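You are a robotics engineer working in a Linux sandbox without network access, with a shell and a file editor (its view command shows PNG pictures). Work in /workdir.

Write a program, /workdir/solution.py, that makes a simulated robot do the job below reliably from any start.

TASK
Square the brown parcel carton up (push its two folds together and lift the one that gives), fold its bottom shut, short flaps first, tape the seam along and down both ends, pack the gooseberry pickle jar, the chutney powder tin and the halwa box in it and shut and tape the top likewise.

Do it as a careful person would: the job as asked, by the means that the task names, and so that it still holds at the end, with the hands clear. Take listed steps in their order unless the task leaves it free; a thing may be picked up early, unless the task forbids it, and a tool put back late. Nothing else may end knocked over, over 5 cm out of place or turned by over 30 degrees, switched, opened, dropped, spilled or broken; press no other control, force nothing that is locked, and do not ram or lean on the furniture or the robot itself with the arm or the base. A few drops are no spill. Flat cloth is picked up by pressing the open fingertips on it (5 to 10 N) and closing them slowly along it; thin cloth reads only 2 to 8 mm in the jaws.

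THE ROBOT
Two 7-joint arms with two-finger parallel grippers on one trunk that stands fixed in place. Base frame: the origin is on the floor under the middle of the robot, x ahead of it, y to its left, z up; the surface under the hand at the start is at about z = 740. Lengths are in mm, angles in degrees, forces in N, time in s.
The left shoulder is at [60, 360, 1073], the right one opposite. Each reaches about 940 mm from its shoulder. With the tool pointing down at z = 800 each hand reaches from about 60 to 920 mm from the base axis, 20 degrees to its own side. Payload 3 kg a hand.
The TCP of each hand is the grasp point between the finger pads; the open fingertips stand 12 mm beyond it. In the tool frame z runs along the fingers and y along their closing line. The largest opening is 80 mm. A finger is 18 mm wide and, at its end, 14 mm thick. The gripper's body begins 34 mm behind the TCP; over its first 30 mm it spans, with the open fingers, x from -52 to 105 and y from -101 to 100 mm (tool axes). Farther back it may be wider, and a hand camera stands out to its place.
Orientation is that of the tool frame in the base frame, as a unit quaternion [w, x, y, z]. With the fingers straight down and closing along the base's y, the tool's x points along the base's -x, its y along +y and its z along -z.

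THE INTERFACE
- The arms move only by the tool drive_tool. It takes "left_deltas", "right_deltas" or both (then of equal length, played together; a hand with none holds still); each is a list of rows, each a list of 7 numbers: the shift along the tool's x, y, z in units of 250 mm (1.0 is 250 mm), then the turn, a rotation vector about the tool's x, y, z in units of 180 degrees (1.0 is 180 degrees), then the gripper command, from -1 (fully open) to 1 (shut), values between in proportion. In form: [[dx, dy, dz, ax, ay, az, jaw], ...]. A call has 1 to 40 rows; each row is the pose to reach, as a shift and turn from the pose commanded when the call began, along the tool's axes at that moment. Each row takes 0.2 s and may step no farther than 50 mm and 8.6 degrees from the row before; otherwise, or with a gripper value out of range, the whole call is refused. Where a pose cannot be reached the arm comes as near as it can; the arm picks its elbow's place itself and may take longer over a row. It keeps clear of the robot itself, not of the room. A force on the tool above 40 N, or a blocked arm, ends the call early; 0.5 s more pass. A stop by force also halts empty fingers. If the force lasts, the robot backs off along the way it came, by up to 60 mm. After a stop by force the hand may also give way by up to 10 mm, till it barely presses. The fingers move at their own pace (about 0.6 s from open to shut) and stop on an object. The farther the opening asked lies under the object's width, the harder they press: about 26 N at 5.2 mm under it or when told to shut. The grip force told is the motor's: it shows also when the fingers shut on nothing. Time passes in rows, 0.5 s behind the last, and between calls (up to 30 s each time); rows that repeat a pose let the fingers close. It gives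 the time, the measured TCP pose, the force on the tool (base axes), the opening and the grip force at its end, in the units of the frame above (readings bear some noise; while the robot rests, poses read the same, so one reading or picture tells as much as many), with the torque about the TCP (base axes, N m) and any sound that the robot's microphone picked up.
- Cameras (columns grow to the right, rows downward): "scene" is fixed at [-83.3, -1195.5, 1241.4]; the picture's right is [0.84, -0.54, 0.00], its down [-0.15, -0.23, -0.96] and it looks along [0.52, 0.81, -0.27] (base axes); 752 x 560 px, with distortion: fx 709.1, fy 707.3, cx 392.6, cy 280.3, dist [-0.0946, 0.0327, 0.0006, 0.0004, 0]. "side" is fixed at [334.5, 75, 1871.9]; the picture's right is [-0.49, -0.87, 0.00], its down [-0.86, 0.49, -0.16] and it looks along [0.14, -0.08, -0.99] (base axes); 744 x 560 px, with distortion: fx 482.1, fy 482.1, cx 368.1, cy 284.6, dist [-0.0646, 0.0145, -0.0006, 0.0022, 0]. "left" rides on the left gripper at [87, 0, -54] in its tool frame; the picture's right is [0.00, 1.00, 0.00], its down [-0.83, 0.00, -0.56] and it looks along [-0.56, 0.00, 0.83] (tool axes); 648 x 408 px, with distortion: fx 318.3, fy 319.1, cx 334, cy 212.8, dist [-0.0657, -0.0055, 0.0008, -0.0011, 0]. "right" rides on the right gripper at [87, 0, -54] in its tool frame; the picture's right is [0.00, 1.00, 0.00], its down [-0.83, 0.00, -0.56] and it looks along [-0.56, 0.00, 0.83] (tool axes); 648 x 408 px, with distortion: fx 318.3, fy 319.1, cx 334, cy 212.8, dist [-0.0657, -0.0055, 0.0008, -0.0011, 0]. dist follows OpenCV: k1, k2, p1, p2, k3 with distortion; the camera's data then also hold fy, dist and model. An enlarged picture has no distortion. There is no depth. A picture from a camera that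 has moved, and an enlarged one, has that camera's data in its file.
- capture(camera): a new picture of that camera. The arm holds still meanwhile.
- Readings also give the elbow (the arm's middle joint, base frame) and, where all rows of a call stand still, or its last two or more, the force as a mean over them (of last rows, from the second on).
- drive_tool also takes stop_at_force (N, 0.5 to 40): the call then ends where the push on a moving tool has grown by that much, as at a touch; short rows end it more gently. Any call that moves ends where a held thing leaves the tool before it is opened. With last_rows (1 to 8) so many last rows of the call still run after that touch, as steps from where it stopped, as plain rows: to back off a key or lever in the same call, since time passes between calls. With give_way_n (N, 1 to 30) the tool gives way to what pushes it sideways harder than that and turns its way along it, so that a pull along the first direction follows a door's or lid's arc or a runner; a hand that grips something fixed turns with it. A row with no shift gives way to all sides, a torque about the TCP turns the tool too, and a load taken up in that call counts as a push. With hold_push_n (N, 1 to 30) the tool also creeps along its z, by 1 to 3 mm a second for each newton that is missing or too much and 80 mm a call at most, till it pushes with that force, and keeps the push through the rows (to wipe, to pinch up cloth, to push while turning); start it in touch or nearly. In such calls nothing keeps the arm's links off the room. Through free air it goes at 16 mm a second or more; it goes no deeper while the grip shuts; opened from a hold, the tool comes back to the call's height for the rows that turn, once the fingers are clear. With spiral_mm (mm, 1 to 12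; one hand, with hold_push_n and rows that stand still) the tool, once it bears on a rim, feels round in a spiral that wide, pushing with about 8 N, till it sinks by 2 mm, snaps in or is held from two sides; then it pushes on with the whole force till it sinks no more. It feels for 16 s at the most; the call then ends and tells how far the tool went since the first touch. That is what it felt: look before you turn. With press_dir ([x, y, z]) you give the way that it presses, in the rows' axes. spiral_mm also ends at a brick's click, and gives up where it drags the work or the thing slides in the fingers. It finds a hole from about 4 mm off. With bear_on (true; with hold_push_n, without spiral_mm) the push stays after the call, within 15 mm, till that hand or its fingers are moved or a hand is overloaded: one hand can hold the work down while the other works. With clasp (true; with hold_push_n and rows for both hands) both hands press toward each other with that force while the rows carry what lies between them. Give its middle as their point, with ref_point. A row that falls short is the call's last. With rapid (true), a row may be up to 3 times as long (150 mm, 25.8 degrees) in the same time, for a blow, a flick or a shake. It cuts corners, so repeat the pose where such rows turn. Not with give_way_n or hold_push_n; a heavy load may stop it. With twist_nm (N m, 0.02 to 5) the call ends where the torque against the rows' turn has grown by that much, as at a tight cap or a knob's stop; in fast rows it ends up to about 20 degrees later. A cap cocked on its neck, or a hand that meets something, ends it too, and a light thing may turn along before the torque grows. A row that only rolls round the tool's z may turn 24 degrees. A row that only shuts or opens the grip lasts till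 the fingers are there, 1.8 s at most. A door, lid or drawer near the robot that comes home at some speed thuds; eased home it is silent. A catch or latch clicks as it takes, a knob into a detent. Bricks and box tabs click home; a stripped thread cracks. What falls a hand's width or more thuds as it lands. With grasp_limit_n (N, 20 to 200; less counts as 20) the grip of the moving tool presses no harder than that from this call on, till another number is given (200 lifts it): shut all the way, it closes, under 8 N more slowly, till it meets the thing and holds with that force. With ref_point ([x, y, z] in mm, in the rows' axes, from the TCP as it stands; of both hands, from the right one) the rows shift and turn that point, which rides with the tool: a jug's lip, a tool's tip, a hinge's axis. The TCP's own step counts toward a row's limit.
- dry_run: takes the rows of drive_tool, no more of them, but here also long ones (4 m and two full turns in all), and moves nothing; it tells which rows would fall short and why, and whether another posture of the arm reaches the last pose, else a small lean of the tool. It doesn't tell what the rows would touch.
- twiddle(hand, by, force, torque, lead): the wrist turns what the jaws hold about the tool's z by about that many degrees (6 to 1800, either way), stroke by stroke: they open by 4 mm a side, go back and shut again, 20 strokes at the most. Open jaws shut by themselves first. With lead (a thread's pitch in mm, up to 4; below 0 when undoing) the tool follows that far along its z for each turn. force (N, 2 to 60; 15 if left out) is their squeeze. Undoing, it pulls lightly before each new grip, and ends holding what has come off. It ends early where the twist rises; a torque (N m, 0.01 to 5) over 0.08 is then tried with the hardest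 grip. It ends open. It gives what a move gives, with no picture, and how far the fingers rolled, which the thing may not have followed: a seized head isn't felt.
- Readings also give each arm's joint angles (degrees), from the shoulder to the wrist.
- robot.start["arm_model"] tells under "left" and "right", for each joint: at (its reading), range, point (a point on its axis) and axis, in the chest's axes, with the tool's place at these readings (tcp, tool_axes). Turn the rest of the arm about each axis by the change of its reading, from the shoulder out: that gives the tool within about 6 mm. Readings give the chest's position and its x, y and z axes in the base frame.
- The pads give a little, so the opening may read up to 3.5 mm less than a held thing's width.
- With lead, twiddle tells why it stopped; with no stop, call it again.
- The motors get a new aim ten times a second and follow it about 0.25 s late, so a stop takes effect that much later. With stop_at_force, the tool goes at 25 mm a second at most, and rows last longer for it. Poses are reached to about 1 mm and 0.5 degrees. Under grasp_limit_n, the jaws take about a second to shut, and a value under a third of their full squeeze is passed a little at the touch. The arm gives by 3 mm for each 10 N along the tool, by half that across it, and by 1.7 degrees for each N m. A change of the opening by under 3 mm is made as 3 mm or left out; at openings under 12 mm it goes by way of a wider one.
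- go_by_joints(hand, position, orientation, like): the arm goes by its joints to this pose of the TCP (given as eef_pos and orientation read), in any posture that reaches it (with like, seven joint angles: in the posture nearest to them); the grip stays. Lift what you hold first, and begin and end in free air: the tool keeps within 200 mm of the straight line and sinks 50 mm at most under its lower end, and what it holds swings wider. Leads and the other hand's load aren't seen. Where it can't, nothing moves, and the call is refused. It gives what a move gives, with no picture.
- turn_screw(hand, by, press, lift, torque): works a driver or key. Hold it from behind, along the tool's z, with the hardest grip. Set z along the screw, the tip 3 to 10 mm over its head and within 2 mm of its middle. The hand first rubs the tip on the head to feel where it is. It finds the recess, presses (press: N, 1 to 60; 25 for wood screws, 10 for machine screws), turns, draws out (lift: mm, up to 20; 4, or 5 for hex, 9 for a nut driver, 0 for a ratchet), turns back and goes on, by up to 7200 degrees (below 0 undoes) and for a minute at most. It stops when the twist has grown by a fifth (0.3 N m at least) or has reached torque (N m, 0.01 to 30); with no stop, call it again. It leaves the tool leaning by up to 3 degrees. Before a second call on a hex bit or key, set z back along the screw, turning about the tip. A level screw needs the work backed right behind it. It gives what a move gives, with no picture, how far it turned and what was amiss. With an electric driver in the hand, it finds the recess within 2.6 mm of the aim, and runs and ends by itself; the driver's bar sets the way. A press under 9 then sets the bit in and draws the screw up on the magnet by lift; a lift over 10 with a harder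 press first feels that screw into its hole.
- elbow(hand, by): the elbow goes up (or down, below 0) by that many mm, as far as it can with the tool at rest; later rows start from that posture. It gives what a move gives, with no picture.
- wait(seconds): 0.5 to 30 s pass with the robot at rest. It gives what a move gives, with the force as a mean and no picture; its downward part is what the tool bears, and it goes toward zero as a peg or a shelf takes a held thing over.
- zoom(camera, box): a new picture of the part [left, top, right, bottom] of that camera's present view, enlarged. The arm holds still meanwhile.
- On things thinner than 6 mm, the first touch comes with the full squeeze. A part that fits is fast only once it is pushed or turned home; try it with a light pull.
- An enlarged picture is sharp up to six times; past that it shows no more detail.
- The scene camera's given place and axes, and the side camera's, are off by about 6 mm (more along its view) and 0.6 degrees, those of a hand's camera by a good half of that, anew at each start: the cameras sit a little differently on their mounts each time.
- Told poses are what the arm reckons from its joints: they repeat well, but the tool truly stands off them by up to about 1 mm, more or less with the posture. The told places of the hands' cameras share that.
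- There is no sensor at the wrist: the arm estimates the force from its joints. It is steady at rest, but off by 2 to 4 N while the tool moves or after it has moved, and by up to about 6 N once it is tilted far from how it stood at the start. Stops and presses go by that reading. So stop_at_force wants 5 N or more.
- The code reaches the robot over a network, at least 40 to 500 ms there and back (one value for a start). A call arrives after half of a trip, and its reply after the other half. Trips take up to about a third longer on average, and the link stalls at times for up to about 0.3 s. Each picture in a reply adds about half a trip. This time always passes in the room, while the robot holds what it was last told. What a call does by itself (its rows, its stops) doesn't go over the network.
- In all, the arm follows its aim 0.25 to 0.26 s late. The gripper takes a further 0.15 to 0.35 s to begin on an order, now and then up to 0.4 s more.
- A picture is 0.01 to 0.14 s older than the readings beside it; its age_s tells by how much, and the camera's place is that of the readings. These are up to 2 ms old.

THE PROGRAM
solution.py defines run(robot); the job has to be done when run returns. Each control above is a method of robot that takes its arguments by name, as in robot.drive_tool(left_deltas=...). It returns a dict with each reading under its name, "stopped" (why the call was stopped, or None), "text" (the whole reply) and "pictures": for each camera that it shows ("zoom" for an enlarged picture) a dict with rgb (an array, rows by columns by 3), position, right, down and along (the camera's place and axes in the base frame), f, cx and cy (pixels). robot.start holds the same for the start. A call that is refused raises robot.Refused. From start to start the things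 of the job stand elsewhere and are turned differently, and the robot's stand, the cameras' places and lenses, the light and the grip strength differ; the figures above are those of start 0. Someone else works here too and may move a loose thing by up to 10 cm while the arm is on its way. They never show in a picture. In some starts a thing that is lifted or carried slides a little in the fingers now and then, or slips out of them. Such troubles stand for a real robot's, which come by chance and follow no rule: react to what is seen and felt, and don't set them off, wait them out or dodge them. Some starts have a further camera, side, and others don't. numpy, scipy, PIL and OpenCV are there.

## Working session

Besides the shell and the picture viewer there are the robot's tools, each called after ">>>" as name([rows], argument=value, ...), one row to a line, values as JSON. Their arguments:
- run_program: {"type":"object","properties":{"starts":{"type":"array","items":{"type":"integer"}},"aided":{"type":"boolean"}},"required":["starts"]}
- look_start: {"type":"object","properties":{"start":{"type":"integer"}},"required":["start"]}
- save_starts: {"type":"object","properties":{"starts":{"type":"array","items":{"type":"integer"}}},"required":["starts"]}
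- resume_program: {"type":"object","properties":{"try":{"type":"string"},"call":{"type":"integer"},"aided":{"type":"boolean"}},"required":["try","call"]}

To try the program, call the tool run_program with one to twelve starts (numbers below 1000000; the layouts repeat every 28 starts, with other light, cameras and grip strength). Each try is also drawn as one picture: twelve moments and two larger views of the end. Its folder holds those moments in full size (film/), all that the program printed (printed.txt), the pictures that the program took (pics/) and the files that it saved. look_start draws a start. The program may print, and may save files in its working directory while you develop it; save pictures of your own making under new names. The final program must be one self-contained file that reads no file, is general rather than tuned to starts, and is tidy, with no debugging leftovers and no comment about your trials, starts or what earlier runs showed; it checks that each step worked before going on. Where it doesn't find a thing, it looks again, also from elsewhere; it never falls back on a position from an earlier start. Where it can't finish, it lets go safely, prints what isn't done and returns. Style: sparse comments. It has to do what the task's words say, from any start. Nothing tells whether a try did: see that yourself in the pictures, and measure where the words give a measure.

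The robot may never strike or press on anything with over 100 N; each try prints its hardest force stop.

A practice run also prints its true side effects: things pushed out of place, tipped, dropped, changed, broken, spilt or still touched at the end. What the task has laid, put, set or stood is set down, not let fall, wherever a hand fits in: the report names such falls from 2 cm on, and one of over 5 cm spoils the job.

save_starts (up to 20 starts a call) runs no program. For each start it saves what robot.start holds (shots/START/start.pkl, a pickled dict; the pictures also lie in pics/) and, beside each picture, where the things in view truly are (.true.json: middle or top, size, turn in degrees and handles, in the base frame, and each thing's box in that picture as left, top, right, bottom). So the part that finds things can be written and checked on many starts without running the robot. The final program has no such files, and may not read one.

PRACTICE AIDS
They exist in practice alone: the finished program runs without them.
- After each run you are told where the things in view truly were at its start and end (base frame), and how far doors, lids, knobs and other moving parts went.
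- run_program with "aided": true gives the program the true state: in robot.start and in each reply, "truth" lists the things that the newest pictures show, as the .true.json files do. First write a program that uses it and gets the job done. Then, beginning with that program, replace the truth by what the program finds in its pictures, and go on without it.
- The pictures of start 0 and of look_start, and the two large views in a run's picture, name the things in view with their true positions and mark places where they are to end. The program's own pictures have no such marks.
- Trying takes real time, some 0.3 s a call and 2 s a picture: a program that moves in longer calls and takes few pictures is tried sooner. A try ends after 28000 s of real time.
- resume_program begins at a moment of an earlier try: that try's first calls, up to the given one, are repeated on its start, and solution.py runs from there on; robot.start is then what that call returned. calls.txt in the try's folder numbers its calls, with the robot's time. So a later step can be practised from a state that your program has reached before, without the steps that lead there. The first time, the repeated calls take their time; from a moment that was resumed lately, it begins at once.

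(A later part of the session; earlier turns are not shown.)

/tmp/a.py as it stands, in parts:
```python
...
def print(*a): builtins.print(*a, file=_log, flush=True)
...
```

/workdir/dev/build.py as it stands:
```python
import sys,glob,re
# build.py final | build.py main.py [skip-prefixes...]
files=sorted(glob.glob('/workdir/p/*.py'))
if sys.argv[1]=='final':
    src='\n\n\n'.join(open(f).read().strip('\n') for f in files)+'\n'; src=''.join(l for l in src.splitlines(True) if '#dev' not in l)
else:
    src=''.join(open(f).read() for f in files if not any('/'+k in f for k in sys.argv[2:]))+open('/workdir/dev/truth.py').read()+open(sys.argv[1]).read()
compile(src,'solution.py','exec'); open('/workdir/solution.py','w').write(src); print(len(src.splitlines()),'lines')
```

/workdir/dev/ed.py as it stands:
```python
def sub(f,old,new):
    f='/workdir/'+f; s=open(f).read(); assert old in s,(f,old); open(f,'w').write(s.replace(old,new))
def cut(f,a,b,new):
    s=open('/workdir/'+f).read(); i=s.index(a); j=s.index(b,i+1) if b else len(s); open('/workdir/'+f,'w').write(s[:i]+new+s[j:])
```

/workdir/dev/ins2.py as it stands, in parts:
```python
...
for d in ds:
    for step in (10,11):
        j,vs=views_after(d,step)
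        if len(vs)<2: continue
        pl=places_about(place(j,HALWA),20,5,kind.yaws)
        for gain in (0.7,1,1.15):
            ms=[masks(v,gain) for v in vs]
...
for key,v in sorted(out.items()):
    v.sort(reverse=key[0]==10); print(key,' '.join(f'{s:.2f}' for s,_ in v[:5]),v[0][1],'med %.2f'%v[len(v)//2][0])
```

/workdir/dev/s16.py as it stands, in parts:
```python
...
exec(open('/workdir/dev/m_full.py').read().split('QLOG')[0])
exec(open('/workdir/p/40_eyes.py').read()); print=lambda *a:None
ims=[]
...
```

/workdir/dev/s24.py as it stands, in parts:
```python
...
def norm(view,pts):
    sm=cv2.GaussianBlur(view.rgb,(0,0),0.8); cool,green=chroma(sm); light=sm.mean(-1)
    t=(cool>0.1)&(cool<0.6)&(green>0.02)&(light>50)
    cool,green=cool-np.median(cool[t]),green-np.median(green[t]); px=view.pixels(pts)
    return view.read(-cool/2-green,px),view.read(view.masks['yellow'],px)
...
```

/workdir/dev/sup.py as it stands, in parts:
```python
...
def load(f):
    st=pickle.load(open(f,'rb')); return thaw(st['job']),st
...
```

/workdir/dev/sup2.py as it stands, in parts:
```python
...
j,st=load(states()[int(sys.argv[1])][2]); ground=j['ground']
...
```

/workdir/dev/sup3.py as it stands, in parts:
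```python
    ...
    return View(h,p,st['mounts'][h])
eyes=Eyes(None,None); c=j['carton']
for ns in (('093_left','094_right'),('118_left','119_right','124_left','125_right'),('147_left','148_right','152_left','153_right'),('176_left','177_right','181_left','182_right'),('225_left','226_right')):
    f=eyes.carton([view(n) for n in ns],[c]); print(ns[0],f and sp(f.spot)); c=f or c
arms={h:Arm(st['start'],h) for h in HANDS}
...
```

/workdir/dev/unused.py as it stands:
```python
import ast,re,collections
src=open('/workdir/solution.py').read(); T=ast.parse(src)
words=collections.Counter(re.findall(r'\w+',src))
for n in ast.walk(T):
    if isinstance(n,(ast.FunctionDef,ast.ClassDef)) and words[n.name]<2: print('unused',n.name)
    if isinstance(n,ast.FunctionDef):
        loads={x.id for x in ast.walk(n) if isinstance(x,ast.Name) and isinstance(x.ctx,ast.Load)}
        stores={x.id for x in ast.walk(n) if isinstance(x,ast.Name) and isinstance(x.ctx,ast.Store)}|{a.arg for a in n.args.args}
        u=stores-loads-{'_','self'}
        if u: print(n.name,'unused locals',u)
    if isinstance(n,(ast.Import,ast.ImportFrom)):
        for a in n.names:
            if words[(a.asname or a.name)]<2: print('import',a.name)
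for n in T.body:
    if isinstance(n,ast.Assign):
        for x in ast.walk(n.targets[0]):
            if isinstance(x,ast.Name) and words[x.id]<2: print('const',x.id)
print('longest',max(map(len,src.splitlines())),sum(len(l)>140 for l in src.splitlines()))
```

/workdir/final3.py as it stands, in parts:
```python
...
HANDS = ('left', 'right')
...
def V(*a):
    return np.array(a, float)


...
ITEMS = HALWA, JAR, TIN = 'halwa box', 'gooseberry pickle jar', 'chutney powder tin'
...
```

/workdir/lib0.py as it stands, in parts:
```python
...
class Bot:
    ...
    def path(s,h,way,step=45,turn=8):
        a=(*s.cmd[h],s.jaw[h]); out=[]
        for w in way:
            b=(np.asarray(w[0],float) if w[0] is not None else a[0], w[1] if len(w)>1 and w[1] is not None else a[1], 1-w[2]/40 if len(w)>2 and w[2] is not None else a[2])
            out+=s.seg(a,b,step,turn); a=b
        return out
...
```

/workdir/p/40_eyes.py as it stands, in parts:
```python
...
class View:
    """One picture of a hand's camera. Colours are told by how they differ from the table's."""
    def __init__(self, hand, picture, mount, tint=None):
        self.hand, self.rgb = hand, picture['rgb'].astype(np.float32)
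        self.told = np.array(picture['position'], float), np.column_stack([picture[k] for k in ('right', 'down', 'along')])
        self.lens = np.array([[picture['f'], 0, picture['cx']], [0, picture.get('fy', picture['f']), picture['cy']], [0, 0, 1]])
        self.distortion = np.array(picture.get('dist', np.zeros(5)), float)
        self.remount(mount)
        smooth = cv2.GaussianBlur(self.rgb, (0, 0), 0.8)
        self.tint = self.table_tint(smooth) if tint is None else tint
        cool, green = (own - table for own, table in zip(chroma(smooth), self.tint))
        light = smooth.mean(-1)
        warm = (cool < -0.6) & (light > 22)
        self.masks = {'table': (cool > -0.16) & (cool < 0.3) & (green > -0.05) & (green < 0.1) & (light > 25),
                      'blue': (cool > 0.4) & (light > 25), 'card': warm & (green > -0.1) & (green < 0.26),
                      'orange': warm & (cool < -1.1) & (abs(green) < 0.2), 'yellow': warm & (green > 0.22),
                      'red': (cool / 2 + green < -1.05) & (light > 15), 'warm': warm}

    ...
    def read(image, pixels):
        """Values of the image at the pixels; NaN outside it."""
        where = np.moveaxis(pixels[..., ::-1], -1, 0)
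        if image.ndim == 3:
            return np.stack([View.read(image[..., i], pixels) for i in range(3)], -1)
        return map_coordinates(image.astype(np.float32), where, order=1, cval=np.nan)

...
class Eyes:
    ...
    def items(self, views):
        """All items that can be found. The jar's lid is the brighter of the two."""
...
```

```bash
cd /workdir && export OMP_NUM_THREADS=1 && python3 - <<'E'
s=open('dev/ins2.py').read()
s=s.replace("for step in (10,11):","for step in (9,10,11):").replace("if len(vs)<2: continue","c=j['carton']\n        if len(vs)<2 or len(j['items'])<2 or not c.standing or max(c.long)>-30: continue\n        step=10 if HALWA in j['items'] else 11").replace("(0.7,1,1.15)","(1,1.15)")
s=s.replace("'med %.2f'%v[len(v)//2][0])","'med %.2f'%v[len(v)//2][0],len(v))")
open('dev/ins2.py','w').write(s)
E
timeout 570 python3 dev/ins2.py
```

```text
51Traceback (most recent call last):
  File "/workdir/dev/ins2.py", line 11, in <module>
    j,vs=views_after(d,step)
         ~~~~~~~~~~~^^^^^^^^
  File "<string>", line 4, in views_after
  File "<string>", line 12, in load
FileNotFoundError: [Errno 2] No such file or directory: '/workdir/runs/121_start117/state10.pkl'
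```

```bash
cd /workdir && export OMP_NUM_THREADS=1 && sed -i "s/        j,vs=views_after(d,step)$/        if not os.path.exists(d+f'\/state{step+1}.pkl'): continue\n        j,vs=views_after(d,step)/" dev/ins2.py && timeout 570 python3 dev/ins2.py
```

```text
51
(10, 'a', 1) 0.26 0.26 0.25 0.21 0.21 097_start63 med 0.13 50
(10, 'a', 1.15) 0.24 0.23 0.22 0.21 0.21 097_start63 med 0.12 50
(10, 'b', 1) 0.26 0.26 0.25 0.21 0.21 097_start63 med 0.13 50
(10, 'b', 1.15) 0.35 0.24 0.23 0.22 0.21 103_start57 med 0.13 50
(10, 'c', 1) 0.03 0.01 0.00 0.00 0.00 103_start57 med 0.00 50
(10, 'c', 1.15) 0.19 0.19 0.17 0.16 0.15 103_start57 med 0.00 50
(10, 'old', 1) 0.26 0.26 0.25 0.21 0.21 097_start63 med 0.13 50
(10, 'old', 1.15) 0.24 0.23 0.22 0.21 0.21 097_start63 med 0.12 50
(11, 'a', 1) 0.83 0.86 0.86 0.86 0.87 103_start80 med 0.92 51
(11, 'a', 1.15) 0.62 0.82 0.83 0.85 0.85 138_start2105 med 0.91 51
(11, 'b', 1) 0.83 0.86 0.86 0.86 0.87 103_start80 med 0.92 51
(11, 'b', 1.15) 0.81 0.81 0.81 0.83 0.85 105_start98 med 0.91 51
(11, 'c', 1) 0.82 0.95 0.98 0.99 0.99 097_start77 med 1.00 51
(11, 'c', 1.15) 0.82 0.97 0.98 0.99 1.00 097_start77 med 1.00 51
(11, 'old', 1) 0.54 0.58 0.83 0.83 0.84 138_start2070 med 0.92 51
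(11, 'old', 1.15) 0.32 0.33 0.39 0.54 0.68 138_start2105 med 0.90 51
```

```bash
cd /workdir && export OMP_NUM_THREADS=1 && python3 - <<'E'
exec(open('dev/ed.py').read())
f='p/40_eyes.py'
sub(f,"""        warm = (cool < -0.6) & (light > 22)
""","""        warm = (cool < -0.6) & (light > 22)
        glaring = (smooth[..., 0] > 248) & (cool < -0.85) & (abs(green) < 0.3)  # orange that overexposes the red channel
""")
sub(f,"'orange': warm & (cool < -1.1) & (abs(green) < 0.2),","'orange': warm & (cool < -1.1) & (abs(green) < 0.2) | glaring,")
E
cat > dev/ins3.py <<'E'
exec(open('/workdir/dev/ins.py').read().split("if __name__=='__main__':\n  tiles")[0])
import io
ds=sorted(os.path.dirname(f) for f in glob.glob('/workdir/runs/*/state12.pkl') if int(f.split('/')[-2].split('_')[0])>=103 and os.path.exists(os.path.dirname(f)+'/state0.pkl') and os.path.exists(os.path.dirname(f)+'/shots2.pkl'))
res={}
for d in ds:
    shots=pickle.load(open(d+'/shots2.pkl','rb'))
    if len(shots)<20: continue
    j,st=load(d+'/state1.pkl'); tints={h:View(h,next(s for s in shots if s['hand']==h)['pic'],np.zeros(6)).tint for h in HANDS}
    truth={k:v for s in shots[:6] for k,v in s['truth'].items()}
    for gain in (1,1.15):
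        mk=lambda s:View(s['hand'],dict(s['pic'],rgb=np.minimum(s['pic']['rgb']*float(gain),255)),st['mounts'][s['hand']],tints[s['hand']])
        with contextlib.redirect_stdout(io.StringIO()) as o: found=Eyes.items(Eyes(None,None),[mk(s) for s in shots[:6]])
        sc=[tuple(map(float,l.split()[2:4])) for l in o.getvalue().splitlines()]
        for n,s in zip(ITEMS,sc):
            e=np.linalg.norm(found[n].spot.c[:2]-V(*truth[n]['centre'][:2])) if n in found else 999
            res.setdefault((gain,n[:5]),[]).append((e,*s,d.split('/')[-1]))
for k,v in sorted(res.items()):
    print(k,len(v),'err',[(round(x[0],1),x[3]) for x in sorted(v)[-2:]],'score',sorted(x[1] for x in v)[:3],'agree',sorted(x[2] for x in v)[:3])
E
timeout 570 python3 dev/ins3.py
```

```text
(1, 'chutn') 38 err [(np.float64(5.0), '138_start2027'), (np.float64(5.3), '103_start77')] score [0.39, 0.52, 0.53] agree [0.59, 0.62, 0.62]
(1, 'goose') 38 err [(np.float64(8.8), '103_start57'), (np.float64(10.6), '111_start115')] score [0.62, 0.64, 0.65] agree [0.82, 0.85, 0.86]
(1, 'halwa') 38 err [(np.float64(4.0), '107_start103'), (np.float64(4.6), '111_start114')] score [0.53, 0.54, 0.56] agree [0.79, 0.84, 0.85]
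(1.15, 'chutn') 38 err [(np.float64(5.0), '138_start2027'), (np.float64(5.3), '103_start77')] score [0.4, 0.5, 0.53] agree [0.63, 0.65, 0.66]
(1.15, 'goose') 38 err [(np.float64(8.7), '103_start57'), (np.float64(10.2), '111_start115')] score [0.62, 0.63, 0.66] agree [0.86, 0.87, 0.88]
(1.15, 'halwa') 38 err [(np.float64(3.5), '107_start103'), (np.float64(4.3), '111_start114')] score [0.53, 0.56, 0.57] agree [0.83, 0.83, 0.84]
```

```bash
cd /workdir && python3 dev/build.py final && python3 dev/unused.py && cp solution.py final4.py && awk 'length>140' solution.py | wc -l && diff final3.py final4.py | grep -c '^[<>]'
```

```text
1992 lines
longest 140 0
0
42
```

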